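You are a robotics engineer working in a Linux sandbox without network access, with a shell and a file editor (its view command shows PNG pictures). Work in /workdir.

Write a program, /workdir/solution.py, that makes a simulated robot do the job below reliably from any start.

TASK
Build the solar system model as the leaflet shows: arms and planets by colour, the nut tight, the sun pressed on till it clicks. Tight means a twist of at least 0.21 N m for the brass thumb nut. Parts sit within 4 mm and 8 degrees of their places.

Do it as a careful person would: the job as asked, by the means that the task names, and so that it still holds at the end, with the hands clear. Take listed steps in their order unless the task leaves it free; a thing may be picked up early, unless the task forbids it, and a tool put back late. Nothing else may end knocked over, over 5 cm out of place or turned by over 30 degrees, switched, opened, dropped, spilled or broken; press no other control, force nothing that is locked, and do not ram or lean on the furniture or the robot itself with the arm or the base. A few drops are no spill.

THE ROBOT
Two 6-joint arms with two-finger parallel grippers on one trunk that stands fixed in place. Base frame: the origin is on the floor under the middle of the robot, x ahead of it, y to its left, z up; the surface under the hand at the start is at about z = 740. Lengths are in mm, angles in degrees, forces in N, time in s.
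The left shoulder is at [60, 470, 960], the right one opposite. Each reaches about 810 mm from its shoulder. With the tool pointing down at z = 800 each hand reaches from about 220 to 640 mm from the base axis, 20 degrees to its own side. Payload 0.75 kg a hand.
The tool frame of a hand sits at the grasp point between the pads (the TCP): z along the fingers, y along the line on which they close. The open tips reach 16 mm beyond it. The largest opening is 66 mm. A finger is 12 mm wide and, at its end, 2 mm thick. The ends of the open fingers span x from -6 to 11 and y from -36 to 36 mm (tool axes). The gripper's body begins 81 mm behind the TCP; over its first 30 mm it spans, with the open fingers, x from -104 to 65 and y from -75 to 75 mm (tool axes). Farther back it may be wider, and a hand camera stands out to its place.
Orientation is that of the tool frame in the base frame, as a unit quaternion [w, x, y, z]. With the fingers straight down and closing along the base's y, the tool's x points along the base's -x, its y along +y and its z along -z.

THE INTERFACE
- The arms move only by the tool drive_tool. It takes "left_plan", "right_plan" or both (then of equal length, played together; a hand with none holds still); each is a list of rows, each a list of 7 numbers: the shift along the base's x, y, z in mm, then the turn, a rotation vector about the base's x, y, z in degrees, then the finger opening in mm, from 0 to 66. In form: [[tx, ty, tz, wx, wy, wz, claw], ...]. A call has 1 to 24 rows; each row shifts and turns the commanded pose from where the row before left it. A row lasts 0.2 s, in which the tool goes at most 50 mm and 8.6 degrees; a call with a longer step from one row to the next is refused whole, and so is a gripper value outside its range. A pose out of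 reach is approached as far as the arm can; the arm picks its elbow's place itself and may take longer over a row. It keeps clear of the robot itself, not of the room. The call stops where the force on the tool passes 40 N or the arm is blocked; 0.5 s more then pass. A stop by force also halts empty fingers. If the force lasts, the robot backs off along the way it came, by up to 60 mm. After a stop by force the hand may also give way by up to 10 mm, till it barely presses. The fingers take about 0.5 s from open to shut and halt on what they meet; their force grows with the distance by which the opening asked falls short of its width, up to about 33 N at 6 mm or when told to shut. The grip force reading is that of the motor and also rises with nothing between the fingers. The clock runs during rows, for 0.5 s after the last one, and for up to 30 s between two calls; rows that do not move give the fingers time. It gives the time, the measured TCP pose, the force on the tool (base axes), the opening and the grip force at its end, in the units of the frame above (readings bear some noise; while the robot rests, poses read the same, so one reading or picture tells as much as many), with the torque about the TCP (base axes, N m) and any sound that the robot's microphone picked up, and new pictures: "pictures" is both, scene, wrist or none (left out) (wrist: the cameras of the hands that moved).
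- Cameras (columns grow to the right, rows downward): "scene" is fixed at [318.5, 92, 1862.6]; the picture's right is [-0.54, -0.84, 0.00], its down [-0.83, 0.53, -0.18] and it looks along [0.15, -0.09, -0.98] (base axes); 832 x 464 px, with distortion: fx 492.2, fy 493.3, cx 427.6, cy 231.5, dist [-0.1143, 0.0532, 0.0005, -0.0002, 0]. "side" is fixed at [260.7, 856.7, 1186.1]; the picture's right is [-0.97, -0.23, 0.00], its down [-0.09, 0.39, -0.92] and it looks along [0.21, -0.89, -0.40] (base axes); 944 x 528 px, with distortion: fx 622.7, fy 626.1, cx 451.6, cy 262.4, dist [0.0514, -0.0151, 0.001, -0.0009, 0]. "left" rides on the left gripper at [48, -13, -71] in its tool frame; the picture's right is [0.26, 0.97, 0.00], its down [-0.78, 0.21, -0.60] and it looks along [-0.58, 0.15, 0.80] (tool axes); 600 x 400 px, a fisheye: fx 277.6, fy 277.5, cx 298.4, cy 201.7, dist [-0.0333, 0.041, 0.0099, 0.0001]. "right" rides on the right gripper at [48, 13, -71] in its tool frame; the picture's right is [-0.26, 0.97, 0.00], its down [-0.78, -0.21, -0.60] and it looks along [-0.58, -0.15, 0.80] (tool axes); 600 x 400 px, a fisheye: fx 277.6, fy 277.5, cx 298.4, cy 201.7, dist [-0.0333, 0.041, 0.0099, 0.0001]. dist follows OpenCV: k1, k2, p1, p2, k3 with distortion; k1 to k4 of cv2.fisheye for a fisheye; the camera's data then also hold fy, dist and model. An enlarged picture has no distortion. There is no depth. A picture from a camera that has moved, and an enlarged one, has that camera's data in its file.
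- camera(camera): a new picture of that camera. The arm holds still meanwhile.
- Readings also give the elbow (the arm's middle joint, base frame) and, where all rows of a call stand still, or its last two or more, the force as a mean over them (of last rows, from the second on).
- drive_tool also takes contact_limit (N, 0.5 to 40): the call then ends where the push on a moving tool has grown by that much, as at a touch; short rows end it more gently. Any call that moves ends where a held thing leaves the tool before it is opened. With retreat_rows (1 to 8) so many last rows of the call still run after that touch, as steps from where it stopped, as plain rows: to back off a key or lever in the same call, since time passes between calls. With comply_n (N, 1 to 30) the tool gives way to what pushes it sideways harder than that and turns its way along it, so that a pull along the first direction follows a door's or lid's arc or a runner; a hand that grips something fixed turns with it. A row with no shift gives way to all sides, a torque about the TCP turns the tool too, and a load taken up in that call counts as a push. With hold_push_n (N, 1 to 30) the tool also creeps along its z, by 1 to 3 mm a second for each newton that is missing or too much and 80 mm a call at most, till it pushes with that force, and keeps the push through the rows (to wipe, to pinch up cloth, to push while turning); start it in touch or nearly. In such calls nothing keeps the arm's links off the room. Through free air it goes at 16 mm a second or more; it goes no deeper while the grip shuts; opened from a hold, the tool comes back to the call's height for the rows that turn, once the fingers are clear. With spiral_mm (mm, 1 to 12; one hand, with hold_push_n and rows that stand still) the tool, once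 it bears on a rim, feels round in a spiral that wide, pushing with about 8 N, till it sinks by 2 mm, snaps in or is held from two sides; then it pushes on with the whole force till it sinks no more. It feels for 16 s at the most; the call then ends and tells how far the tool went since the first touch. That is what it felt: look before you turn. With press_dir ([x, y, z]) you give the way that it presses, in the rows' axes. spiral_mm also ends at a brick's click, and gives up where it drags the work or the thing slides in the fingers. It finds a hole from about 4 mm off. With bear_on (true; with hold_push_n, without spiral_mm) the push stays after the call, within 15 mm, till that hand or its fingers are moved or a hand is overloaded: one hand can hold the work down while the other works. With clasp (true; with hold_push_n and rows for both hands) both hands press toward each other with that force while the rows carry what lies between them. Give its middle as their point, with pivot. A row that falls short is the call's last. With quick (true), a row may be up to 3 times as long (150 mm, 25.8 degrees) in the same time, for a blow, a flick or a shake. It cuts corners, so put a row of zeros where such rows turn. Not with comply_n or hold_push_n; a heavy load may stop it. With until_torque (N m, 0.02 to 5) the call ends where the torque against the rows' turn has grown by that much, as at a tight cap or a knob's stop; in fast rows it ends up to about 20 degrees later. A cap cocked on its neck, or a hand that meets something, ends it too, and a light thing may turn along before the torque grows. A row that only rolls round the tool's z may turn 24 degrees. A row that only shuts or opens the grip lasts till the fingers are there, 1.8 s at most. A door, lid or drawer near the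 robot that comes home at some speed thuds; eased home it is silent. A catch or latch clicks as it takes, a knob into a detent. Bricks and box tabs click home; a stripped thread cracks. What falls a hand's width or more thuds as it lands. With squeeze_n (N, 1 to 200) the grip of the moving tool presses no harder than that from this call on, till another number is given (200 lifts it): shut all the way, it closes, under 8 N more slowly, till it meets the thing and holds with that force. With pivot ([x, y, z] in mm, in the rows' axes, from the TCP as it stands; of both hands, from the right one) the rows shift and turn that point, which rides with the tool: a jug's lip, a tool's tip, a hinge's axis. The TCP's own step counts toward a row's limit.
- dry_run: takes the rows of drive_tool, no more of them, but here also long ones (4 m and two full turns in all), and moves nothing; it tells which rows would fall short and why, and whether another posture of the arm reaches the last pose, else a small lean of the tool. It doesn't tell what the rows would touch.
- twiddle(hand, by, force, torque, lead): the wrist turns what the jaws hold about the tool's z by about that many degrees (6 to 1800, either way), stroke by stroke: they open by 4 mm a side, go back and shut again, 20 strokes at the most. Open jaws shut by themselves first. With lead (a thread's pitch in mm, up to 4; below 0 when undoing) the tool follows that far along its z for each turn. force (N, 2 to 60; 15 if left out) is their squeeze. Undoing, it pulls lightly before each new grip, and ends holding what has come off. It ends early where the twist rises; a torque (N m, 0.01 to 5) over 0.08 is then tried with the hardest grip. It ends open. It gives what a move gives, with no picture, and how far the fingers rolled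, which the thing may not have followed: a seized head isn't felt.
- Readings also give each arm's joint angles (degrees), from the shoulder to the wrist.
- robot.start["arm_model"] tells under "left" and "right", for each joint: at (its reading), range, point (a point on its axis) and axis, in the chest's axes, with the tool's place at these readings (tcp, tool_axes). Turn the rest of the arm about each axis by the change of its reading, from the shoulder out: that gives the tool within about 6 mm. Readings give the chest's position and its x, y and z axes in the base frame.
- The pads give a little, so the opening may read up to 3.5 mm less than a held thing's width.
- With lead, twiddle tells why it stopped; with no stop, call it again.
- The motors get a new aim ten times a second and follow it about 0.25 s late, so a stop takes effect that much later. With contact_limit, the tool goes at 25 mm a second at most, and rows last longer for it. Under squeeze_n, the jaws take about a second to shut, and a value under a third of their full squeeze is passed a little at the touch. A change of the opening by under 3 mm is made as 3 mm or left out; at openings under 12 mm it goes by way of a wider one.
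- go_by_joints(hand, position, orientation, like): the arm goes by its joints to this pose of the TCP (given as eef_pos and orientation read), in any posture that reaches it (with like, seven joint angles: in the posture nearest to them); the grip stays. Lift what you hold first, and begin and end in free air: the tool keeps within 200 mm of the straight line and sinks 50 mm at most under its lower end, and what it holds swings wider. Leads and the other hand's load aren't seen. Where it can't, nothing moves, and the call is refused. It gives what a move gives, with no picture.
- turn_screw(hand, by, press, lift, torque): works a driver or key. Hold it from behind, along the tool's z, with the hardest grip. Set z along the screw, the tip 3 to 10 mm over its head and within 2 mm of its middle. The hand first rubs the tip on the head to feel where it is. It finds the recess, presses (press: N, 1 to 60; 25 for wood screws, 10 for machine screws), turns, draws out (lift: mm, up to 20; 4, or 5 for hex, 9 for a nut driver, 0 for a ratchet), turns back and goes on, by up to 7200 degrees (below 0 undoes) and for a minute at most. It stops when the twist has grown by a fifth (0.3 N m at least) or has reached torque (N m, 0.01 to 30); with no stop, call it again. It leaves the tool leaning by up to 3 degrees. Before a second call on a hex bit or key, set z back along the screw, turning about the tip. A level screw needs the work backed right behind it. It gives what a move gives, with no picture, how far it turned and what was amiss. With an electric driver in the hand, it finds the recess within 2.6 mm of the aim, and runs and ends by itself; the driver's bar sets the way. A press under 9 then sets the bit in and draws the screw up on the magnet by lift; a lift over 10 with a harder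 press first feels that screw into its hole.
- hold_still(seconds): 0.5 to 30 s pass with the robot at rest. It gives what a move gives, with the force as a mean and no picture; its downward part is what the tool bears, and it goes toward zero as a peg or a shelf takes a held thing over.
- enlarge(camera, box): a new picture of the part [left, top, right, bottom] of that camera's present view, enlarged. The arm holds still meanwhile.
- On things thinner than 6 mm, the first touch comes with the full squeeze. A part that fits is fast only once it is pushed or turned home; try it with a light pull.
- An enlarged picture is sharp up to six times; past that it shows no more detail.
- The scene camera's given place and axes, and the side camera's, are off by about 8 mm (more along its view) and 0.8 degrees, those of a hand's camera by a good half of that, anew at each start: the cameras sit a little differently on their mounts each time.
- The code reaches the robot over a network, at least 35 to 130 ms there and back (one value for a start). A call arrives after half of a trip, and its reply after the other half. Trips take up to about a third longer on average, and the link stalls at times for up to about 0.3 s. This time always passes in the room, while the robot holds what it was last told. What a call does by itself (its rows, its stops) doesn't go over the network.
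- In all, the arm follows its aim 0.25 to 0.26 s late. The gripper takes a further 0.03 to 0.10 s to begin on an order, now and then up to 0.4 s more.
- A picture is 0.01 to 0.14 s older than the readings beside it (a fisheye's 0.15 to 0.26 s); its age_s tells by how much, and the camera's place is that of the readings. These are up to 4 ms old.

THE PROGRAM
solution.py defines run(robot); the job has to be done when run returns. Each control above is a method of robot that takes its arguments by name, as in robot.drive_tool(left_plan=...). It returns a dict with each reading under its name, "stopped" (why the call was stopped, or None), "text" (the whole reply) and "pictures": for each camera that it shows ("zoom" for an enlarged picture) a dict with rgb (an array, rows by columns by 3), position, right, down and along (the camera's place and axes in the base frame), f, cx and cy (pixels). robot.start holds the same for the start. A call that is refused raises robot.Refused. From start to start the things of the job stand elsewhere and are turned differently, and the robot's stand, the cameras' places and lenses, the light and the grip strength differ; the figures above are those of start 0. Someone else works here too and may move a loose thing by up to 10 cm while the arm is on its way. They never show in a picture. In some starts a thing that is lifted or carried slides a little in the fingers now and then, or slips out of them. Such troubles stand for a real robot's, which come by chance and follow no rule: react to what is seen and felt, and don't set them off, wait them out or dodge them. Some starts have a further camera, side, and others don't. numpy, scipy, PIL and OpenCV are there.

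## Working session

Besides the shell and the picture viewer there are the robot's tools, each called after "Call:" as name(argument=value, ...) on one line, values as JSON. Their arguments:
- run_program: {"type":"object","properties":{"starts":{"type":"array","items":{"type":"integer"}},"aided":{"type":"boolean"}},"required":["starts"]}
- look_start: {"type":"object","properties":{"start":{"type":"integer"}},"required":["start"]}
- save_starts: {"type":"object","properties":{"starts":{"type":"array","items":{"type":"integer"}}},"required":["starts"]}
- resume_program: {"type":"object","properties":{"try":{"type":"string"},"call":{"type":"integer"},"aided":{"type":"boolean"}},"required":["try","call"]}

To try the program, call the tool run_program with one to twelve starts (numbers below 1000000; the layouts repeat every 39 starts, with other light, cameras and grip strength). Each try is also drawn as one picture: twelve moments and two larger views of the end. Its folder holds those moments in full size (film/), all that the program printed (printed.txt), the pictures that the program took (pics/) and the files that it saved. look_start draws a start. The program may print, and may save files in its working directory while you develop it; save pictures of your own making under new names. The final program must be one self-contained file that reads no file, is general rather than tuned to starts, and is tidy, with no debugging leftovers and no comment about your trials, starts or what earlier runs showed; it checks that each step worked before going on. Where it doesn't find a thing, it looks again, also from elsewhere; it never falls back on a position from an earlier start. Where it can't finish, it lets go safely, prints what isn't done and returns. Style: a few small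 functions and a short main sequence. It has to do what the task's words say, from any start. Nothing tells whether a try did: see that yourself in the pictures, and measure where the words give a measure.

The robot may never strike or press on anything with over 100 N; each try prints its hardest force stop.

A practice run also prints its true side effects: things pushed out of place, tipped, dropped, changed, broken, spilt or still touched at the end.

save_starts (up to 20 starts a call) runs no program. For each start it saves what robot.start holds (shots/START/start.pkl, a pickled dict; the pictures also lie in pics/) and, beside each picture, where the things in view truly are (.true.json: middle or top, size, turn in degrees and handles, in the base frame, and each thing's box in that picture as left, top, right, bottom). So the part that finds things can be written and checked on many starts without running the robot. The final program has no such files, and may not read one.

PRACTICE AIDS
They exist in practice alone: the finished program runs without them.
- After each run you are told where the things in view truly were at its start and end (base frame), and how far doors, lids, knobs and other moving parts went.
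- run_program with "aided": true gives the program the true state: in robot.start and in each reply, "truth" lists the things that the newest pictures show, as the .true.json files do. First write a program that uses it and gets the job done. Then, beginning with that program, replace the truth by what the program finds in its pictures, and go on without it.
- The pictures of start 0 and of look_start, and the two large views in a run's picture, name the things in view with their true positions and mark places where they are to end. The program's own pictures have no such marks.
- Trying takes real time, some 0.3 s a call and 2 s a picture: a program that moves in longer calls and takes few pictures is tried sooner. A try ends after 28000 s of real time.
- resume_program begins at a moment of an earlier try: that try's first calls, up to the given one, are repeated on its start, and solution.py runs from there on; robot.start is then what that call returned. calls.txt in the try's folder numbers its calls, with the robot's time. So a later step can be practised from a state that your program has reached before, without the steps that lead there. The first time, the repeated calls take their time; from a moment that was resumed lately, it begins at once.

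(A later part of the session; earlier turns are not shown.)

View /workdir/runs/044_start86/film.png

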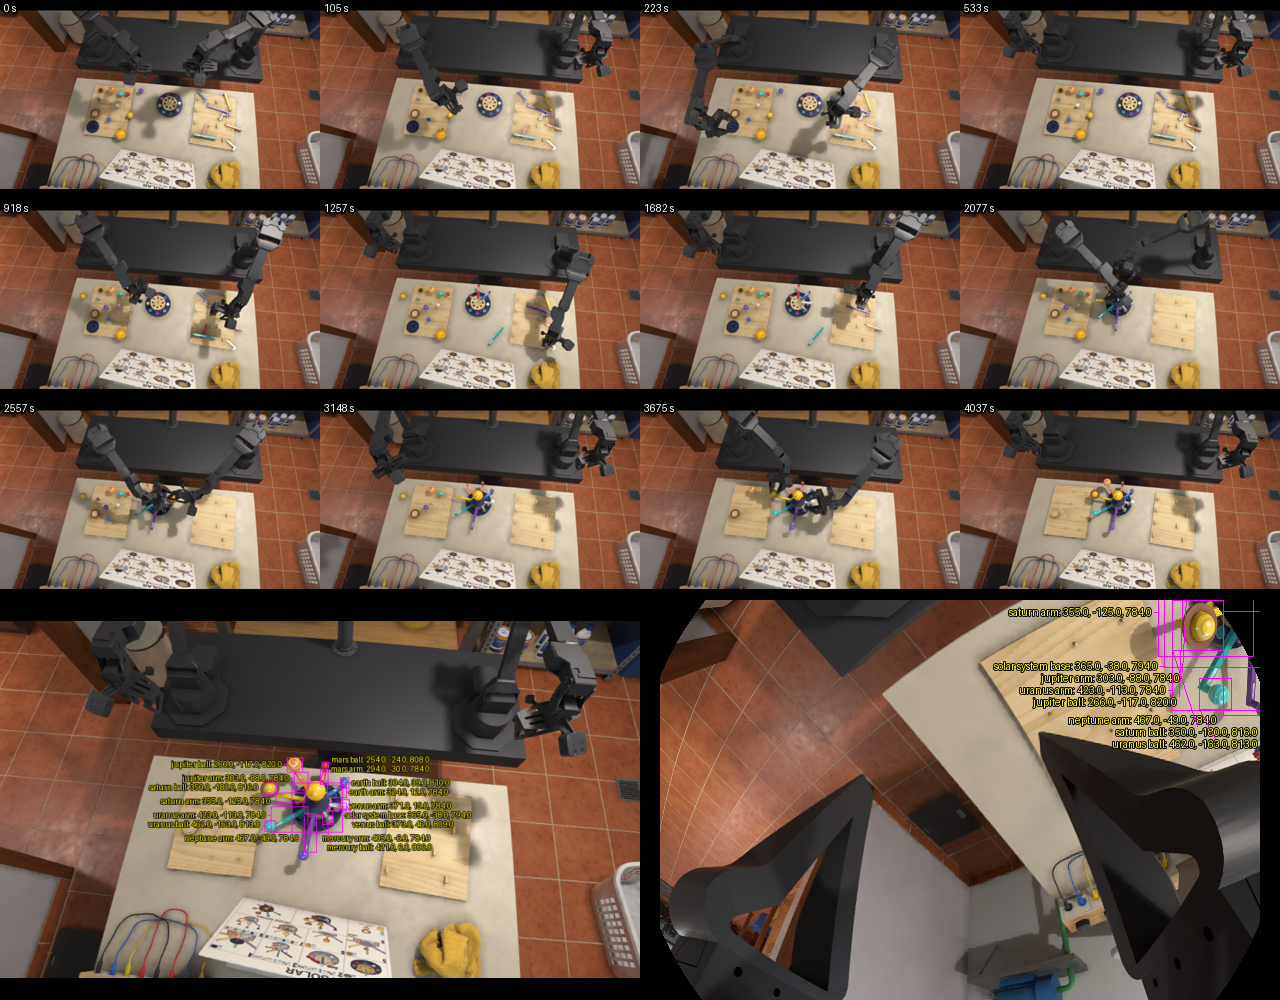

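```bash
cd /workdir; cat src/l_nut.py
```

```text
# ---------------------------------------------------------------- the nut and the sun
TIGHT = .26  # N m at the wrist: the twist asked for, and a margin for the friction of the joint and the noise of its reading
STROKES = [(first, length) for length in (275, 190, 110) for first in range(-145, 140 - length, 42)]  # the wrist's rolls, in degrees


def steadying_hold(hand, avoid):
    """The hold at an arm of the model, as far out as can be, by which a hand keeps the base from turning."""
    bench, found = hand.bench, []
    turns = [rot(lean * Y) @ facing(yaw) for lean in range(-24, 80, 6) for yaw in (0, 180)]
    for arm in bench.arms():
        points = [arm.tip - [back, 0, BAR / 2] for back in (1, 12, 35) if arm.tip[0] - back > 28]
        choices = [Grasp(pose(point - R @ [2, 0, 11], R), point, 12, 300 / (SOCKET_RING + point[0])) for point in points for R in turns]
        found += holds(hand, choices, arm.T[None], 0., Room(bench.solids(arm) + bench.walls() + bench.snags + avoid), (8, 5), lambda grasp: TABLE + 15)
    return cheapest(found)


def swept(hand, T, first, length):
    """Solids that cover a hand at the nut while its wrist rolls through a stroke."""
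    rolls = np.arange(first - 10, first + length + 25, 25) - hand.side * hand.solve(T)[5]
    bracket = box([-119, -38, -153], [-42, 38, -81], 'black')
    body = [rod(95, -225, -60, 'black'), rod(65, -60, 16, 'black'), *(bracket.moved(turn(roll * Z)) for roll in rolls)]
    return hand.solids(T, OPEN)[-2:] + placed(body, T)


def nut_holds(bench):
    """One hand's hold round the nut, the other hand's hold that steadies the base, and the stroke that the two leave free."""
    nut, best, least = bench.parts['nut'], None, np.inf
    for hand in bench.hands:
        hold = hold_from_above(hand, nut, (9 + nut.offset(nut.goal)[2]) * Z, 3 * Z, 46, 0)
        for first, length in STROKES:
            if hold.cost + 700 / length + 4 < least:
                steady = steadying_hold(hand.other, swept(hand, hold.T @ hold.grasp.G, first, length))
                cost = hold.cost + 700 / length + min(steady.cost, 30)
                best, least = ((hold, steady, (first, length)), cost) if cost < least else (best, least)
    if best is None:
        raise Trouble('no hand gets at the nut')
    note('nut holds', least, brief(best[0]), brief(best[1]), best[2])
    return best


def wind_back(hand, nut, first):
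    """Opens the fingers round the nut and rolls them back to where a stroke begins."""
    middle = at(nut.goal, 18.5 * Z)
    hand.set_opening(52)
    hand.line_to(pose(middle, hand.T[:3, :3]), within=5, tries=2, point=0 * Z, mm=8)
    hand.roll(first - hand.side * hand.joints()[5], 23)
    hand.line_to(pose(middle, axes(-Z, hand.T[:3, 0])), within=1.5, tries=4, point=0 * Z, mm=8)


def grip(hand, least, most, what):
    """Shuts the fingers on something whose width lies between two values."""
    hand.set_opening(0)
    note('grip', what, hand.T[:3, 3] - hand.bench.parts['nut'].goal[:3, 3], angle(hand.T[:3, 2], -Z), hand.reads('finger_gap'))
    if not least < hand.reads('finger_gap') < most:
        raise Trouble(f'the {hand.name} hand missed the {what}')


def pull_tight(hand):
    """Turns the nut by small steps until the pads slip on it, which shows as the hand wandering off. Returns the greatest twist."""
    start, twists = hand.T[:2, 3], [0.]
    while len(twists) < 10 and norm(hand.T[:2, 3] - start) < 3:
        hand.roll(2, 1.5, rest=2)
        twists.append(hand.twist())
        note('twist', hand.twist(), hand.joints()[5], hand.reads('finger_gap'), hand.T[:2, 3] - start)
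    hand.roll(-2, 1.5)
    return max(twists)


def screw_down(hand, nut, first, length):
    """Runs the nut down its thread, stroke by stroke, and pulls it as tight as the grip allows."""
    twists = []
    for _ in range(12 + 4500 // length):
        wind_back(hand, nut, first)
        grip(hand, 25, 32, 'nut')
        if twists and twists[-1] > TIGHT / 2:
            twists.append(pull_tight(hand))
        else:
            twists = [TIGHT] * bool(hand.roll(length, 6, until_torque=.12)['stopped'])
        note('stroke', hand.joints()[5], hand.twist(), hand.T[:3, 3] - nut.goal[:3, 3], angle(hand.T[:3, 2], -Z), hand.reads('finger_gap'))
        if len(twists) > 3 and max(twists[1:]) > TIGHT:
            return
    raise Trouble('the nut does not get tight')


def tighten(bench):
    """Tightens the nut, with the other hand holding the base if it can, and sees that the nut is down on the disc."""
    nut = bench.parts['nut']
    hold, steady, (first, length) = nut_holds(bench)
    park(steady.hand)
    approach(hold)
    wind_back(hold.hand, nut, first)
    helpers = [steady] * (steady.T is not None)
    for each in helpers:
        approach(each)
        grip(each.hand, 8, 15, 'arm')
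    screw_down(hold.hand, nut, first, length)
    for each in [hold] + helpers:
        each.hand.set_opening(each.opening)
    for each in helpers + [hold]:
        withdraw(each.hand)
    park(steady.hand)
    if seen_rise(bench, nut) > 2:
        raise Trouble('the nut has stuck above the disc')
    nut.fast = True


def seen_rise(bench, part):
    """How high over its seat a part that is on the post is seen to stand."""
    locate_base(bench)
    hand, views = bench.free_hand(part.centre), []
    for _ in range(2):
        views.append(look(hand, part, views))
    on, views = sight_support(bench, part, views)
    T, score, _ = sight_seated(views, part, on)
    note('seen rise', part.name, score, gap_between(on @ part.seat, T))
    if score < .08:
        raise Trouble(f'the {part.name} is not to be seen on the post')
    part.put(part.on.T @ inv(on) @ T, part.on)
    return part.rise(part.goal)


def click_sun(bench):
    """Presses the sun until it clicks, or is seen to be down all the way."""
    sun = bench.parts['sun']
    clicked = press(bench, sun, (8, 14, 20, 26, 30))
    if seen_rise(bench, sun) > 2 + 2 * clicked:
        raise Trouble('the sun does not click home')
    sun.fast = True
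```

```bash
cd /workdir; cat dev.py; cat x9.py; cat mk
```

```text
# ---------------------------------------------------------------- dev
import sys, pickle, time, os, traceback
np.set_printoptions(precision=1,suppress=True,linewidth=200)
LOG=None; BENCH=None; T0=time.time(); NV=[0]; LIMIT=[40]
def fmt(x):
    if isinstance(x,(float,np.floating)): return '%.2f'%x
    return str(x)
CAP=[1e9]
def note(*a):
    global LOG
    if a[0]=='STATE' and time.time()-T0>CAP[0]: raise Hopeless('dev time')
    LOG=LOG or open('log.txt','w',buffering=1)
    if a[0]=='TROUBLE':
        LIMIT[0]-=1
        if not isinstance(a[1],Trouble): a=(*a,traceback.format_exc()[-700:])
        if LIMIT[0]<0: LOG.write(f'{a}\n'); raise Hopeless('dev limit')
    LOG.write('[%d c%d t%.0f] '%(time.time()-T0,getattr(BENCH,'calls',0),BENCH.readings['time'] if BENCH else 0)+' '.join(map(fmt,a))+'\n')
def brief(x): return f"({x.hand.name} c{x.cost:.1f} p{x.grasp.point.round()} w{x.grasp.width} z{x.grasp.G[:3,2].round(1)} lean{-1 if x.T is None else int(angle((x.T @ x.grasp.G)[:3, 2], -Z))} o{x.opening})"
_call=Bench.call
def call(self,control,**k):
    self.calls=getattr(self,'calls',0)+1
    r=_call(self,control,**k); t=r.get('text','')
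    odd=[l for l in t.split('\n') if l and not l.startswith(('time','left','right','chest','stops so far'))]
    if control not in('enlarge','camera') and (r.get('stopped') or odd): note('REPLY',control,r.get('stopped'),' | '.join(odd)[:330])
    return r
Bench.call=call
_swing=Hand.swing
def swing(self,stations,mm=40.,rest=0,**k):
    q0,s0=self.joints(),self.slack.copy(); r=_swing(self,stations,mm,rest,**k)
    if len(stations):
        with open('swings.pkl','ab') as f: pickle.dump((self.name,q0,s0,np.array(stations),self.joints(),mm,rest,self.bench.calls,r['time']),f)
    return r
Hand.swing=swing
_picture=Hand.picture
def keep(v,name='scene'):
    v.n=NV[0]; NV[0]+=1
    d=dict(v.__dict__); d['rgb']=np.clip(v.rgb+.5,0,255).astype(np.uint8); d.pop('cells'); d['hiders']=[s.__dict__ for s in v.hiders]
    d['parts']={n:p.T for n,p in BENCH.parts.items() if p.local is not None}; d['hand']=name; d['tools']={h.name:h.T for h in BENCH.hands}
    d['rgb']=cv2.imencode('.jpg',d['rgb'][...,::-1],[1,95])[1]; d['carriers']={n:p.carrier.name for n,p in BENCH.parts.items() if p.carrier}
    pickle.dump(d,open(f'v{v.n:03d}.pkl','wb')); note('pic',v.n,d['hand']); return v
def picture(self,*a): return keep(_picture(self,*a),self.name)
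Hand.picture=picture
def save(b,tag):
    name=lambda c:None if c is None else c.name
    tag=tag.replace(' ','_')
    pickle.dump(dict(time=b.readings['time'],q=[h.joints() for h in b.hands],slack=[h.slack for h in b.hands],edge=b.edge,boards=[x.local for x in b.boards],places=b.places,rim=b.rim,site=b.site,hands={h.name:(h.flaws,h.cast,h.opening,name(h.held)) for h in b.hands},
        parts={n:(name(p.carrier),p.local,tuple(p.grasp) if getattr(p,'grasp',None) else None) for n,p in b.parts.items()}),open(f'state_{tag}.pkl','wb')); note('STATE',tag)
def restore(b,f):
    d=pickle.load(open(f,'rb')); b.edge=d['edge']; b.places=d.get('places'); b.rim=d.get('rim'); b.site=d.get('site'); al={**b.parts,**{h.name:h for h in b.hands},None:None}
    for x,l in zip(b.boards,d.get('boards',[])): x.local=l
    for h in b.hands: fl,h.cast,h.opening,held=d['hands'][h.name]; h.set_flaws(fl); h.held=al[held]
    for n,(c,l,g) in d['parts'].items(): p=b.parts[n]; p.carrier,p.local,p.grasp=al[c],l,Grasp(*g) if g else None
def resume(b):
    import glob
    for f in sorted(glob.glob('../*/state_*.pkl'))[::-1]:
        d=pickle.load(open(f,'rb'))
        if abs(d.get('time',-9)-b.readings['time'])<3 and np.abs(np.array(d['q'])-[h.joints() for h in b.hands]).max()<3:
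            restore(b,f); note('RESUMED',f)
            for h,s in zip(b.hands,d['slack']): h.slack=s
            return True
_init=Bench.__init__
def init(self,robot):
    global BENCH
    _init(self,robot); BENCH=self
Bench.__init__=init
_run=run
def run(robot):
    global build
    if 'experiment' in globals(): build=experiment
    try: _run(robot)
    except Exception: note(traceback.format_exc()); print("EXC")
    import resource; note('END cpu',time.process_time(),'rss',resource.getrusage(0).ru_maxrss//1000)
LIMIT[0]=26; CAP[0]=10500
#!/bin/bash
cd /workdir; cat src/[a-y]_*.py dev.py $1 > solution.py; python3 -m py_compile solution.py
```

```bash
cd /workdir; cat src/j_skills.py
```

```text
# ---------------------------------------------------------------- handling
def above_clutter(hand, T, way):
    """The tool pose, moved back along a direction, at which the hand and what it holds are above the clutter."""
    lowest = min([at(T, 16 * Z)[2] - 8] + [at(T @ part.local, part.skin)[:, 2].min() for part in [hand.held] if part])
    length = max((CLUTTER + MARGIN - lowest) / way[2], 40)
    return next((pose(k * way) @ T for k in np.linspace(length, 25, 8) if strain(hand.solve(pose(k * way) @ T)) < np.inf), T)


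def withdraw(hand):
    """Draws the open hand back along its fingers."""
    T = hand.T
    hand.line_to(T @ pose(-18 * Z), within=4, tries=2, mm=9)
    hand.line_to(above_clutter(hand, T, -T[:3, 2]), within=8, tries=2)


def take(hand, part, grasp):
    """Shuts the fingers on a part, which they centre, and checks by their gap that they hold it."""
    T = part.T
    hand.set_opening(0)
    gap = hand.reads('finger_gap')
    note('gap', gap, grasp.width, gap_between(hand.T, T @ grasp.G))
    if not -5 < gap - grasp.width < 2.5:
        hand.set_opening(grasp.width + 14)
        raise snag(hand, 'fingers met something') if gap > grasp.width else Trouble(f'the {hand.name} hand missed the {part.name}')
    hand.held, part.grasp = part, grasp
    off = at(inv(hand.T) @ T, grasp.point) - at(inv(grasp.G), grasp.point)
    part.put(hand.T @ pose(off * [1, 0, 1]) @ inv(grasp.G), hand)


def close_in(hand, T):
    """Brings the open fingers along their length to a pose, unless they meet something on the way."""
    hand.line_to(T @ pose(-13 * Z), within=1.5, tries=3, weights=(1, 1, .6, .5, .5, .5))
    hand.line_to(T, tries=1, mm=5)
    note('close in', hand.miss(T))
    if norm(hand.miss(T)[:3]) > 7 or hand.miss(T)[:3] @ T[:3, 2] > 4.5:
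        raise snag(hand, 'fingers met something')
    hand.line_to(T, within=1.3, tries=3, mm=5, weights=(1, 1, 1, .4, .4, .4))


def snag(hand, what):
    """Notes that something unseen may stand at the fingertips."""
    hand.bench.snags += [ball(5, 0, 'unknown').moved(hand.T @ pose([3, s * hand.opening / 2, 14])) for s in (-1, 1)]
    return Trouble(f'the {hand.name} {what}')


def come_to(part, hold, views):
    """Brings the open fingers round a part, after a last look from close by. Returns the part's pose as it is seen."""
    hand, G = hold.hand, inv(part.T) @ hold.T @ hold.grasp.G
    hand.opening, hiders = hold.opening, hand.bench.solids(part)
    park(hand.other)
    travel(hand, above_clutter(hand, part.T @ G, -(part.T @ G)[:3, 2]))
    hand.line_to(part.T @ G @ pose(-30 * Z), within=2, rest=2)
    view = hand.picture(at(part.T, hold.grasp.point), min(part.size + 15, 55))
    T = refine([view] + views[-2:], part, part.T, about_middle(part, part.T, 3, 3), hiders, 3.).T
    note('last look', overlap([view], part, T, hiders), gap_between(part.T, T))
    if overlap([view], part, T, hiders) < .3:
        raise Trouble(f'the {part.name} is no longer where it was')
    close_in(hand, T @ G)
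    return T


def pick(part, hold, views):
    """Takes a part from where it rests and lifts it."""
    hand = hold.hand
    part.put(come_to(part, hold, views))
    take(hand, part, hold.grasp)
    start = hand.T
    hand.line_to(pose(22 * Z) @ start, within=4, tries=2, mm=8)
    hand.line_to(above_clutter(hand, start, Z), within=8, tries=2, mm=20)


def let_go(hand, play):
    part, hand.held = hand.held, None
    if part.carrier is hand:
        part.put(part.T)
    hand.set_opening(hand.reads('finger_gap') + 2 * play + 1)


def watch(hand, goal, earlier=()):
    """Puts the other hand where its camera sees the held part and the place that it is to go to, from a new side."""
    bench, part, other = hand.bench, hand.held, hand.other
    near, other.opening = part.core[np.linalg.norm(part.core - part.foot, axis=1) < 45], OPEN
    points, across = np.vstack([at(part.T, near), at(goal, near[::3]) + 4 * Z]), hand.T[:3, 1]

    def wish(sights, q):
        return ((angle(sights, -Z) - 65) / 20) ** 2 + (np.abs(sights @ across) - .7) ** 2 * 4 + sameness(sights, points, earlier)

    final = goal @ inv(part.local)
    avoid = [s for back in (0, 70) for s in hand.solids(final @ pose(-back * Z), part.grasp.width + 12)]
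    travel(other, vantage(other, points, bench.solids(part, part.on) + hand.solids(), wish, (150, 330), avoid=avoid), rest=3)


def in_hand(hand, part, mm, degrees):
    """Covariance of a held part's pose: it may have slid and turned between the pads."""
    J, R = np.eye(6), block_diag(hand.T[:3, :3], hand.T[:3, :3])
    J[:3, 3:] = np.radians(np.cross(np.eye(3), part.T[:3, :3] @ part.grasp.point))
    tilt = degrees if part.stemmed else degrees / 2
    return J @ R @ spread([mm, mm / 2, mm], [tilt, degrees, tilt]) @ R.T @ J.T


def sight_support(bench, part, views):
    """The pose of what a part goes on, and the views shifted to agree on it."""
    on, prior, hiders = part.on, spread([3, 3, 1.5], [.3, .3, 2]), placed(part.solids, part.T)
    below = [on.on, on] if part.kind == 'ring' else [on]
    views = [view.behind(bench.solids(part, *below)) for view in views]
    if on is bench.base:
        T, _, share, views = fit(views, on.solids, on.T, prior, hiders, reaches(views, part.T, 4))
    else:
        T, share, views = sight_arm(views, below, prior, hiders)
    note('support', share, gap_between(below[0].T, T))
    if share < .25:
        raise Trouble(f'the {on.name} is not where it was')
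    if on is bench.base:
        on.put(upright(T))
    for view in views:
        view.slack = .15
    return T @ inv(below[0].T) @ on.T, views


def shows_stem(view, part, T, goal):
    """Whether nothing hides a ball's stem or the pin that it is to go on."""
    eye, points = view.T[:3, 3], np.array([at(T, part.foot + 4 * Z), at(goal, part.foot + 4 * Z)])
    hiders = placed(part.solids[:1] + part.solids[2:], T) + view.hiders
    return (cast(hiders, eye, unit(points - eye))[1] > np.linalg.norm(points - eye, axis=1) - 6).all()


def measure(hand):
    """Makes out with both cameras how the hand holds its part, and where the part's seat is. Returns the latter.
    The other camera looks from further sides until a ball's stem shows plainly from two, or is seen to be on its pin."""
    bench, part = hand.bench, hand.held
    target, radius = at(part.T, part.foot), 60 if part.on is bench.base else 48
    pictures = [hand.picture(target, radius)]
    for count in range(3):
        if count:
            watch(hand, tool_for(part, part.goal, 0) @ part.local, pictures)
        pictures.append(hand.other.picture(target, radius))
        on, views = sight_support(bench, part, pictures)
        hiders = placed(part.on.solids, on)
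        T, _, plain = aim_stem(views, part, track(views, part, part.T, in_hand(hand, part, 2, 4), hiders), hiders, part.T)
        offset = at(T, part.foot) - at(on @ part.seat, part.foot)
        note('measure', _, gap_between(part.T, T), offset, sum(shows_stem(view, part, T, on @ part.seat) for view in views))
        if not part.stemmed or norm(offset * [2, 2, 1]) < 5 or plain and sum(shows_stem(view, part, T, on @ part.seat) for view in views) > 1:
            break
    part.put(T, hand)
    return on @ part.seat


def hand_over(giver, hold):
    """Passes the held part to the other hand."""
    part, taker, G = giver.held, hold.hand, hold.grasp.G
    T = meeting(present_hold(giver), hold)
    if T is None:
        raise Trouble(f'the hands find no place to pass the {part.name}')
    taker.opening = min(hold.grasp.width + 14, OPEN)
    travel(giver, T @ inv(part.local))
    giver.line_to(T @ inv(part.local), within=5)
    travel(taker, part.T @ G @ pose(-70 * Z))
    taker.line_to(part.T @ G @ pose(-35 * Z), within=2, rest=2)
    views = [h.picture(at(part.T, hold.grasp.point), min(part.size + 15, 55)) for h in (taker, giver)]
    T = aim_stem(views, part, track(views, part, part.T, about_middle(part, part.T, 3, 4)), (), part.T).T
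    note('handover look', gap_between(part.T, T))
    shifted = part.turned(T, part.T) > 15 or norm(at(T, hold.grasp.point) - at(part.T, hold.grasp.point)) > 15
    part.put(T, giver)
    if shifted:
        raise Trouble(f'the {part.name} has shifted in the fingers')
    close_in(taker, T @ G)
    take(taker, part, hold.grasp)
    let_go(giver, 6)
    giver.line_to(giver.T @ pose(-20 * Z), within=4, tries=2, mm=9)
    giver.line_to(giver.T @ pose(-60 * Z), within=8, tries=1)


def pass_on(part):
    """Passes a held part between the hands until it is held so that it can be seated; returns that hold."""
    for _ in range(6):
        hold = onward(part.carrier)
        if hold.hand is part.carrier:
            return hold
        hand_over(part.carrier, hold)
    raise Trouble(f'no grip will do to seat the {part.name}')


def tool_for(part, goal, lift):
    """The tool pose that holds the part so high over its goal; a round part keeps the way that it is turned."""
    if part.kind != 'arm':
        goal = goal @ turn(rotvec(inv(goal) @ part.T) * Z)
    return pose(lift * Z) @ goal @ inv(part.local)


def bring(hold):
    """Carries the held part to a little above its seat, where the other hand's camera watches it."""
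    hand, part = hold.hand, hold.hand.held
    park(hand.other)
    tool = pose((part.stroke + 11) * Z) @ hold.T @ inv(part.local)
    travel(hand, above_clutter(hand, tool, Z))
    hand.line_to(above_clutter(hand, tool, Z), within=5, tries=2)
    hand.line_to(tool, within=2, tries=2)
    watch(hand, hold.T)


def go_down(hand, goal, attempt):
    """Lines the held part up just over its seat and lowers it; it is pushed only where it does not plainly bear on a rim.
    Returns whether the hand has gone down as far as the part slides freely."""
    part = hand.held
    miss = hand.line_to(tool_for(part, goal, part.stroke + 2), within=.9, tries=7, point=at(part.local, part.foot), weights=(1, 1, .4, .3, .3, .3))
    note('hover', miss, part.offset(goal) - part.stroke * Z)
    if miss > 3:
        return False
    hand.along([pose((part.stroke - 6 - part.offset(goal)[2]) * Z) @ hand.T], mm=2)
    note('entry', part.offset(goal) - part.stroke * Z)
    on_rim = part.offset(goal)[2] > part.stroke - 3.5
    if on_rim and attempt % 3 == 2 and not part.stemmed:
        hand.push(5, .6, spiral_mm=3)
    elif on_rim and norm(part.offset(goal)[:2]) > 2.4:
        return False
    for feel in range(3):
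        if feel:
            hand.push(5, .6, spiral_mm=1)
        hand.push(5, .6 + max(part.offset(goal)[2] - part.proud, 0) / 11)
        note('pushed', part.offset(goal))
        if not part.proud + 5 < part.offset(goal)[2] < part.stroke - 12:
            break
    return part.offset(goal)[2] < part.proud + 5


def insert(hand):
    """Puts the held part on its seat, and sees that it is on before the hand lets go; after a miss it lifts it and tries again."""
    part, held, room = hand.held, hand.held.local, Room(hand.bench.solids(hand.held) + hand.bench.walls())
    for attempt in range(8):
        goal = measure(hand)
        if part.turned(part.local, held) > 12 or norm((part.local - held)[:3, 3]) > 8:
            raise Trouble(f'the {part.name} has shifted in the fingers')
        tool = tool_for(part, goal, 0)
        note('leeway', leeway(hand, room, tool, hand.solve(tool), part.grasp.width + 6))
        if leeway(hand, room, tool, hand.solve(tool), part.grasp.width + 6) < -1.5:
            raise Trouble(f'the {hand.name} hand has no room to seat the {part.name}')
        if go_down(hand, goal, attempt) and part.rise(measure(hand)) < min(part.proud + 6, part.stroke - 5):
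            return
        hand.line_to(pose((part.stroke + 6 - part.offset(goal)[2]) * Z) @ hand.T, within=3, tries=2, mm=6, rest=2)
    raise Trouble(f'the {part.name} does not go on to its seat')


def sight_seated(views, part, on):
    """The pose of a part that has been put on its seat but may not be down all the way; on is the pose of its support."""
    goal, hiders = on @ part.seat, placed(part.on.solids, on)
    prior = about_middle(part, goal, 2, 2)
    found = [refine(views, part, pose(rise * Z) @ goal, prior, hiders) for rise in np.arange(0, min(part.stroke, 16), 3.5)]
    found.append(track(views, part, pose(part.proud * Z) @ goal, prior, hiders))
    return aim_stem(views, part, max(found, key=lambda match: match.score), hiders, goal)


def seat(hold):
    """Brings the held part to its seat, lets go of it and notes where it is then seen."""
    hand, part, bench = hold.hand, hold.hand.held, hold.hand.bench
    bring(hold)
    insert(hand)
    let_go(hand, (hold.opening - hold.grasp.width) / 2)
    withdraw(hand)
    views = [h.picture(at(part.goal, part.middle), min(part.size + 20, 70)) for h in bench.hands]
    on, views = sight_support(bench, part, views)
    T, score, _ = sight_seated(views, part, on)
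    note('CHECK', part.name, score, gap_between(on @ part.seat, T))
    part.put(part.on.T @ inv(on) @ T)
    if score < .06:
        raise Trouble(f'the {part.name} is not to be seen in its place')


def hold_from_above(hand, part, point, tool_point, opening, lean):
    """The hold with a point of the tool at a point of a part on its seat; the fingers may lean by so many degrees."""
    choices = [Grasp(pose(point - R @ tool_point, R), point, opening - 2, angle(R[:, 2], -Z) / 6) for R in random_axes(200, lean)]
    room = Room(hand.bench.solids(part) + hand.bench.walls() + hand.bench.snags)
    return cheapest(holds(hand, choices, part.goal[None], 0., room, (1,), lambda grasp: TABLE))


def approach(hold):
    """Brings a hand's open fingers to a hold."""
    hand, T = hold.hand, hold.T @ hold.grasp.G
    hand.opening = hold.opening
    travel(hand, T @ pose(-70 * Z))
    hand.line_to(T @ pose(-45 * Z))
    close_in(hand, T)


def press(bench, part, forces):
    """Presses a part down with the fingertips, with one force after the other until it clicks. Returns whether it did."""
    (level, gap), heard = part.crown, bench.clicks
    point = (level + part.offset(part.goal)[2] + 4) * Z
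    hold = cheapest(hold_from_above(hand, part, point, [2.75, 0, 16], gap, 30) for hand in bench.hands)
    if hold.T is None:
        raise Trouble(f'no hand gets at the {part.name} from above')
    hand = hold.hand
    park(hand.other)
    approach(hold)
    for force in forces:
        if bench.clicks == heard:
            hand.push(force, 2)
            note('press', force, at(hand.T, [2.75, 0, 16]) - at(part.goal, level * Z), np.array(hand.reads('contact_force')), hand.reads('finger_gap'))
    hand.line_to(pose(15 * Z) @ hand.T, tries=1, mm=6)
    withdraw(hand)
    return bench.clicks > heard


def lying_over(bench, part):
    """The loose parts that would be lifted along with this one."""
    way = np.vstack([at(part.T, part.skin) + lift * Z for lift in (10, 18, 26)])
    return [other for other in bench.loose() if other is not part and distances(placed(other.solids, other.T), way).min() < -2]


def fetch(bench, part, views):
    """Picks a loose part up so that it can be seated; if no hand can, it is first laid where both get at it."""
    for other in lying_over(bench, part):
        clear_away(bench, other)
        views = locate(bench, part)
    hold = plan(bench, part)
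    if hold is None:
        clear_away(bench, part, bench.hands)
        raise Trouble(f'no hand can bring the {part.name} to its place')
    pick(part, hold, views)
    save(bench, part.name + ' picked')


def install(bench, part):
    """Gets a part from wherever it is on to its seat. A ball that rests with its middle over its pin can only be on that pin."""
    if not part.carrier:
        views = locate(bench, part)
        if norm((part.T - part.goal)[:3, 3]) < 25 and part.on is not bench.base:
            with contextlib.suppress(Trouble):
                sight_support(bench, part, views)
        if part.stemmed and norm((part.T - part.goal)[:3, 3]) < 7:
            part.put(pose(part.centre))
        if part.rise(part.goal) > part.stroke - 5:
            fetch(bench, part, views)
        elif part.rise(part.goal) > part.proud + 2.5 and part.crown:
            press(bench, part, (6,) if part.kind == 'ring' else (6, 12))
            locate(bench, part)
    if part.carrier:
        seat(pass_on(part))
    if part.rise(part.goal) > part.proud + 2.5:
        raise Trouble(f'the {part.name} does not sit in its place')
    part.put(part.goal @ pose(part.rise(part.goal) * bool(part.proud) * Z), part.on)


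def askew(arm):
    """How far an arm has swivelled, as the shift of its pin."""
    return at(arm.T, arm.tip) - at(arm.goal, arm.tip)


def straighten(bench, arm):
    """Swivels an arm back into line: the fingers shut on its planet, across the arm, a little beyond where that ought to be."""
    top, way = bench.load(arm)[-1], -unit(askew(arm))
    back = pose(way * min(1.6 * norm(askew(arm)), norm(askew(arm)) + 2.2))
    choices = [grasp for grasp in grasps(bench.hands[0], top) if grasp.width > 15 and abs(grasp.G[1, 1]) > .9]
    room, found = Room(bench.solids(top) + bench.walls() + bench.snags), []
    for hand in bench.hands:
        ends = [holds(hand, choices, T[None], 0., room, (7, 4), lambda grasp: TABLE + 22) for T in (top.T, back @ top.T)]
        found += [a._replace(cost=a.cost + b.cost, opening=min(a.opening, b.opening)) for a, b in zip(*ends) if a.cost + b.cost < np.inf]
    if found:
        hold = cheapest(found)
        note('straighten', arm.name, askew(arm), brief(hold))
        hand, T = hold.hand, back @ come_to(top, hold, []) @ hold.grasp.G
        hand.line_to(T, within=.8, tries=4, mm=3, weights=(1, 1, .5, .3, .3, .3))
        hand.set_opening(0)
        hand.line_to(pose(way * (hand.miss(T)[:3] @ way)) @ hand.T, within=1, tries=3, mm=3, weights=(1, 1, 1, .2, .2, .2))
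        note('centred', hand.miss(T), hand.miss(T)[:3] @ way, hand.reads('finger_gap'))
        hand.set_opening(hold.opening)
        arm.put(arm.goal, arm.on)
        withdraw(hand)
```

```bash
cd /workdir; grep -n -i "click" src/g_bench.py src/f_hand.py; for s in runs/044_start*; do echo $s; grep -E " press | REPLY.*(sound|heard|hear|micro)" $s/log.txt | tail -4 | cut -c1-200; done; sed -n 1,200p src/g_bench.py | grep -n -A22 "def call"
```

```text
src/g_bench.py:16:        self.snags, self.clicks = [], 0
src/g_bench.py:25:        self.clicks += any('heard' in line and ('click' in line or 'snap' in line) for line in reply['text'].splitlines())
runs/044_start114
[4746 c1155 t2369] press 8 [ 0.8  0.  -0. ] [ 5.1  6.5 11.7] 24.90
[4754 c1156 t2371] REPLY drive_tool None heard: snap
[4754 c1156 t2371] press 14 [ 0.7  0.6 -1.1] [-0.3  0.2 14.8] 25.20
runs/044_start119
[5402 c1397 t2801] press 8 [ 1.3  1.5 -0.9] [ 3.3  3.  10.6] 24.60
[5411 c1398 t2804] press 14 [ 2.4  2.1 -0.8] [ 3.2  2.6 18.6] 25.00
[5419 c1399 t2806] REPLY drive_tool None heard: snap
[5419 c1399 t2806] press 20 [ 3.   2.1 -1.7] [ 1.8  1.9 24.1] 25.40
runs/044_start124
[4865 c1179 t2394] press 8 [3.5 5.  0. ] [ 4.6  5.6 11.2] 24.70
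[4872 c1180 t2397] REPLY drive_tool None heard: snap
[4872 c1180 t2397] press 14 [ 3.3  5.4 -1.2] [ 0.6  3.2 16.6] 25.10
runs/044_start14
runs/044_start15
[4711 c1191 t2468] press 8 [ 0.5  2.  -0.2] [ 6.   6.6 11.4] 24.60
[4722 c1192 t2471] REPLY drive_tool None heard: snap
[4722 c1192 t2471] press 14 [ 0.2  3.  -0.9] [-0.7  1.1 15.4] 24.80
runs/044_start17
[585 c156 t392] REPLY drive_tool None heard: thud
[4541 c1155 t2356] press 8 [ 0.6  1.5 -1.8] [ 3.7  4.5 11.5] 24.40
[4555 c1156 t2359] REPLY drive_tool None heard: snap
[4555 c1156 t2359] press 14 [ 1.1  1.2 -2.5] [ 2.8  3.7 17.6] 24.80
runs/044_start18
[4639 c1155 t2423] REPLY drive_tool None heard: snap
[4639 c1155 t2423] press 8 [ 1.9  2.3 -1.8] [ 4.8  6.1 10.7] 24.70
runs/044_start19
[3930 c1011 t2005] press 14 [ 0.6  0.8 -2.7] [ 2.1  1.2 15.2] 25.10
[3939 c1012 t2008] press 20 [ 1.4  1.2 -2.8] [-2.1 -4.7 22. ] 25.30
[3948 c1013 t2010] press 26 [ 2.6  1.6 -2.8] [-4.1 -6.  29.6] 25.80
[3955 c1014 t2013] press 30 [ 3.2  1.7 -3.2] [-3.2 -6.6 33.8] 25.90
runs/044_start86
[4920 c1309 t2629] press 8 [1.7 2.2 0.3] [2.6 3.1 8.8] 25.00
[4928 c1310 t2631] press 14 [1.9 3.4 0.3] [ 4.3  5.8 18.1] 25.00
[4935 c1311 t2634] REPLY drive_tool None heard: snap
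[4935 c1311 t2634] press 20 [ 2.7  4.6 -0.1] [-0.2 -1.1 22.9] 25.40
runs/044_start89
[4833 c1207 t2454] press 8 [ 2.4  3.  -0.2] [ 3.8  6.6 11. ] 24.90
[4840 c1208 t2456] REPLY drive_tool None heard: snap
[4840 c1208 t2456] press 14 [ 2.4  3.  -1.2] [ 2.1  3.8 16.4] 25.20
runs/044_start91
[4606 c1171 t2425] press 8 [1.8 1.9 0.2] [ 4.1  5.3 12.1] 24.90
[4614 c1172 t2428] REPLY drive_tool None heard: snap
[4614 c1172 t2428] press 14 [ 1.8  1.5 -0.7] [ 0.9  1.4 16.3] 25.50
[5872 c1488 t3083] REPLY drive_tool None heard: thud
18:    def call(self, control, **arguments):
19-        try:
20-            reply = getattr(self.robot, control)(**arguments)
21-        except self.robot.Refused as refusal:
22-            raise Trouble(f'the robot refused a move: {refusal}')
23-        if 'left_eef_pos' in reply:
24-            self.readings = reply
25-        self.clicks += any('heard' in line and ('click' in line or 'snap' in line) for line in reply['text'].splitlines())
26-        return reply
27-
28-    def free_hand(self, point):
29-        """The empty hand that is best placed for a point."""
30-        return min((hand for hand in self.hands if not hand.held), key=lambda hand: norm(shoulder(hand.name) - point))
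31-
32-    def solids(self, *but):
33-        return [s for part in self.parts.values() if part not in but and part.local is not None for s in placed(part.solids, part.T)]
34-
35-    def loose(self):
36-        return [part for part in self.parts.values() if part.on and not part.carrier and part.local is not None]
37-
38-    def model(self):
39-        """The base and the parts that are seated on it."""
40-        return [part for part in self.parts.values() if part.seated]
```

```bash
cd /workdir; grep -E "heard|seen rise sun|CHECK sun|pushed" runs/044_start19/log.txt | tail -8 | cut -c1-200; ./mk x9.py && wc -l solution.py
```

```text
[4990 c1246 t2516] pushed [-0.   0.2 -3. ]
[5142 c1289 t2601] pushed [ 1.7  0.9 -0.4]
[5354 c1339 t2709] pushed [-0.7  1.5 -1.9]
[5591 c1398 t2830] pushed [-1.1  2.2 10.2]
[5754 c1433 t2913] pushed [-0.1 -0.1  9.9]
[5837 c1451 t2948] pushed [-1.4 -1.2 10.2]
[6173 c1529 t3135] pushed [ 0.4  3.6 -1.6]
[6476 c1589 t3284] pushed [-0.4  1.5 -3.4]
2572 solution.py
```

```bash
cd /workdir; grep -E "heard|seen rise|CHECK|STATE|press " runs/044_start19/log.txt | cut -c1-160 | sed -n 1,60p
```

```text
[292 c86 t195] STATE survey
[780 c227 t539] STATE located
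[897 c269 t623] STATE mars_arm_picked
[1047 c321 t700] CHECK mars arm 0.61 [-1.1  0.   1.1 -1.6 -3.9  0.2]
[1047 c321 t700] STATE mars_arm
[1095 c342 t740] STATE earth_arm_picked
[1345 c427 t880] CHECK earth arm 0.59 [-0.   0.3  0.6 -3.5 -1.6  0.2]
[1345 c427 t880] STATE earth_arm
[1398 c446 t923] STATE venus_arm_picked
[1463 c468 t954] CHECK venus arm 0.44 [ 0.   0.7  0.8 -3.9  0.5 -0.3]
[1463 c468 t954] STATE venus_arm
[1513 c484 t989] STATE mercury_arm_picked
[1589 c509 t1026] CHECK mercury arm 0.45 [-0.3  0.5 -0.1  0.5  0.5 -0.4]
[1589 c509 t1026] STATE mercury_arm
[1642 c527 t1069] STATE neptune_arm_picked
[1732 c559 t1109] CHECK neptune arm 0.60 [ 0.3 -0.2  0.9  1.9  2.9  0.1]
[1732 c559 t1109] STATE neptune_arm
[1786 c580 t1154] STATE uranus_arm_picked
[1865 c602 t1184] CHECK uranus arm 0.54 [ 1.1 -0.5  0.9  3.5  0.4 -0.7]
[1865 c602 t1184] STATE uranus_arm
[1928 c621 t1226] STATE saturn_arm_picked
[2007 c647 t1262] CHECK saturn arm 0.51 [-1.3 -0.7  0.5  2.9 -2.8 -0.4]
[2007 c647 t1262] STATE saturn_arm
[2054 c666 t1302] STATE jupiter_arm_picked
[2123 c687 t1332] CHECK jupiter arm 0.47 [-0.9  0.4  0.9 -1.2 -3.7 -0.3]
[2123 c687 t1332] STATE jupiter_arm
[2227 c718 t1396] STATE clamp_disc_picked
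[2570 c767 t1518] CHECK clamp disc 0.36 [-0.2 -0.5  1.2  0.4  0.   0. ]
[2570 c767 t1518] STATE clamp_disc
[2628 c785 t1563] STATE nut_picked
[2712 c804 t1598] CHECK nut 0.16 [ 0.2 -0.2  7.2 -0.4 -0.  -0. ]
[2712 c804 t1598] STATE nut
[3699 c950 t1880] seen rise nut 0.21 [ 0.   0.1 -0.3  0.4 -0.3 -8.4]
[3771 c972 t1932] STATE sun_picked
[3884 c995 t1978] REPLY drive_tool None heard: snap
[3893 c1000 t1981] CHECK sun 0.47 [ 0.2 -0.1  0.1  0.  -0.1  0. ]
[3893 c1000 t1981] STATE sun
[3920 c1010 t2002] press 8 [ 0.2  0.6 -2.6] [ 4.5  5.6 10.8] 24.90
[3930 c1011 t2005] press 14 [ 0.6  0.8 -2.7] [ 2.1  1.2 15.2] 25.10
[3939 c1012 t2008] press 20 [ 1.4  1.2 -2.8] [-2.1 -4.7 22. ] 25.30
[3948 c1013 t2010] press 26 [ 2.6  1.6 -2.8] [-4.1 -6.  29.6] 25.80
[3955 c1014 t2013] press 30 [ 3.2  1.7 -3.2] [-3.2 -6.6 33.8] 25.90
[3992 c1025 t2031] seen rise sun 0.56 [-0.2 -0.  -0.4  0.  -0.   0. ]
[4088 c1046 t2087] STATE mars_picked
[4224 c1077 t2135] CHECK mars 0.38 [-0.3  0.2 -0.3 -0.9 -0.  -0. ]
[4224 c1077 t2135] STATE mars
[4297 c1094 t2179] STATE earth_picked
[4398 c1113 t2215] CHECK earth 0.40 [-0.   0.3  0.  -1.3  2.  -0. ]
[4398 c1113 t2215] STATE earth
[4478 c1133 t2268] STATE venus_picked
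[4652 c1163 t2325] CHECK venus 0.18 [-0.5 -0.  -0.6 -0.4  0.2 -0. ]
[4652 c1163 t2325] STATE venus
[4741 c1186 t2387] STATE mercury_picked
[4852 c1212 t2432] CHECK mercury 0.22 [-1.1  0.3  0.7  0.4  0.  -0. ]
[4852 c1212 t2432] STATE mercury
[4915 c1230 t2477] STATE neptune_picked
[5012 c1254 t2522] CHECK neptune 0.57 [-0.5  0.4 -0.1  0.2 -0.8 -0. ]
[5012 c1254 t2522] STATE neptune
[5068 c1273 t2564] STATE uranus_picked
[5202 c1300 t2617] CHECK uranus 0.55 [ 0.  -0.7 -0.1  0.9  1.2 -0. ]
```

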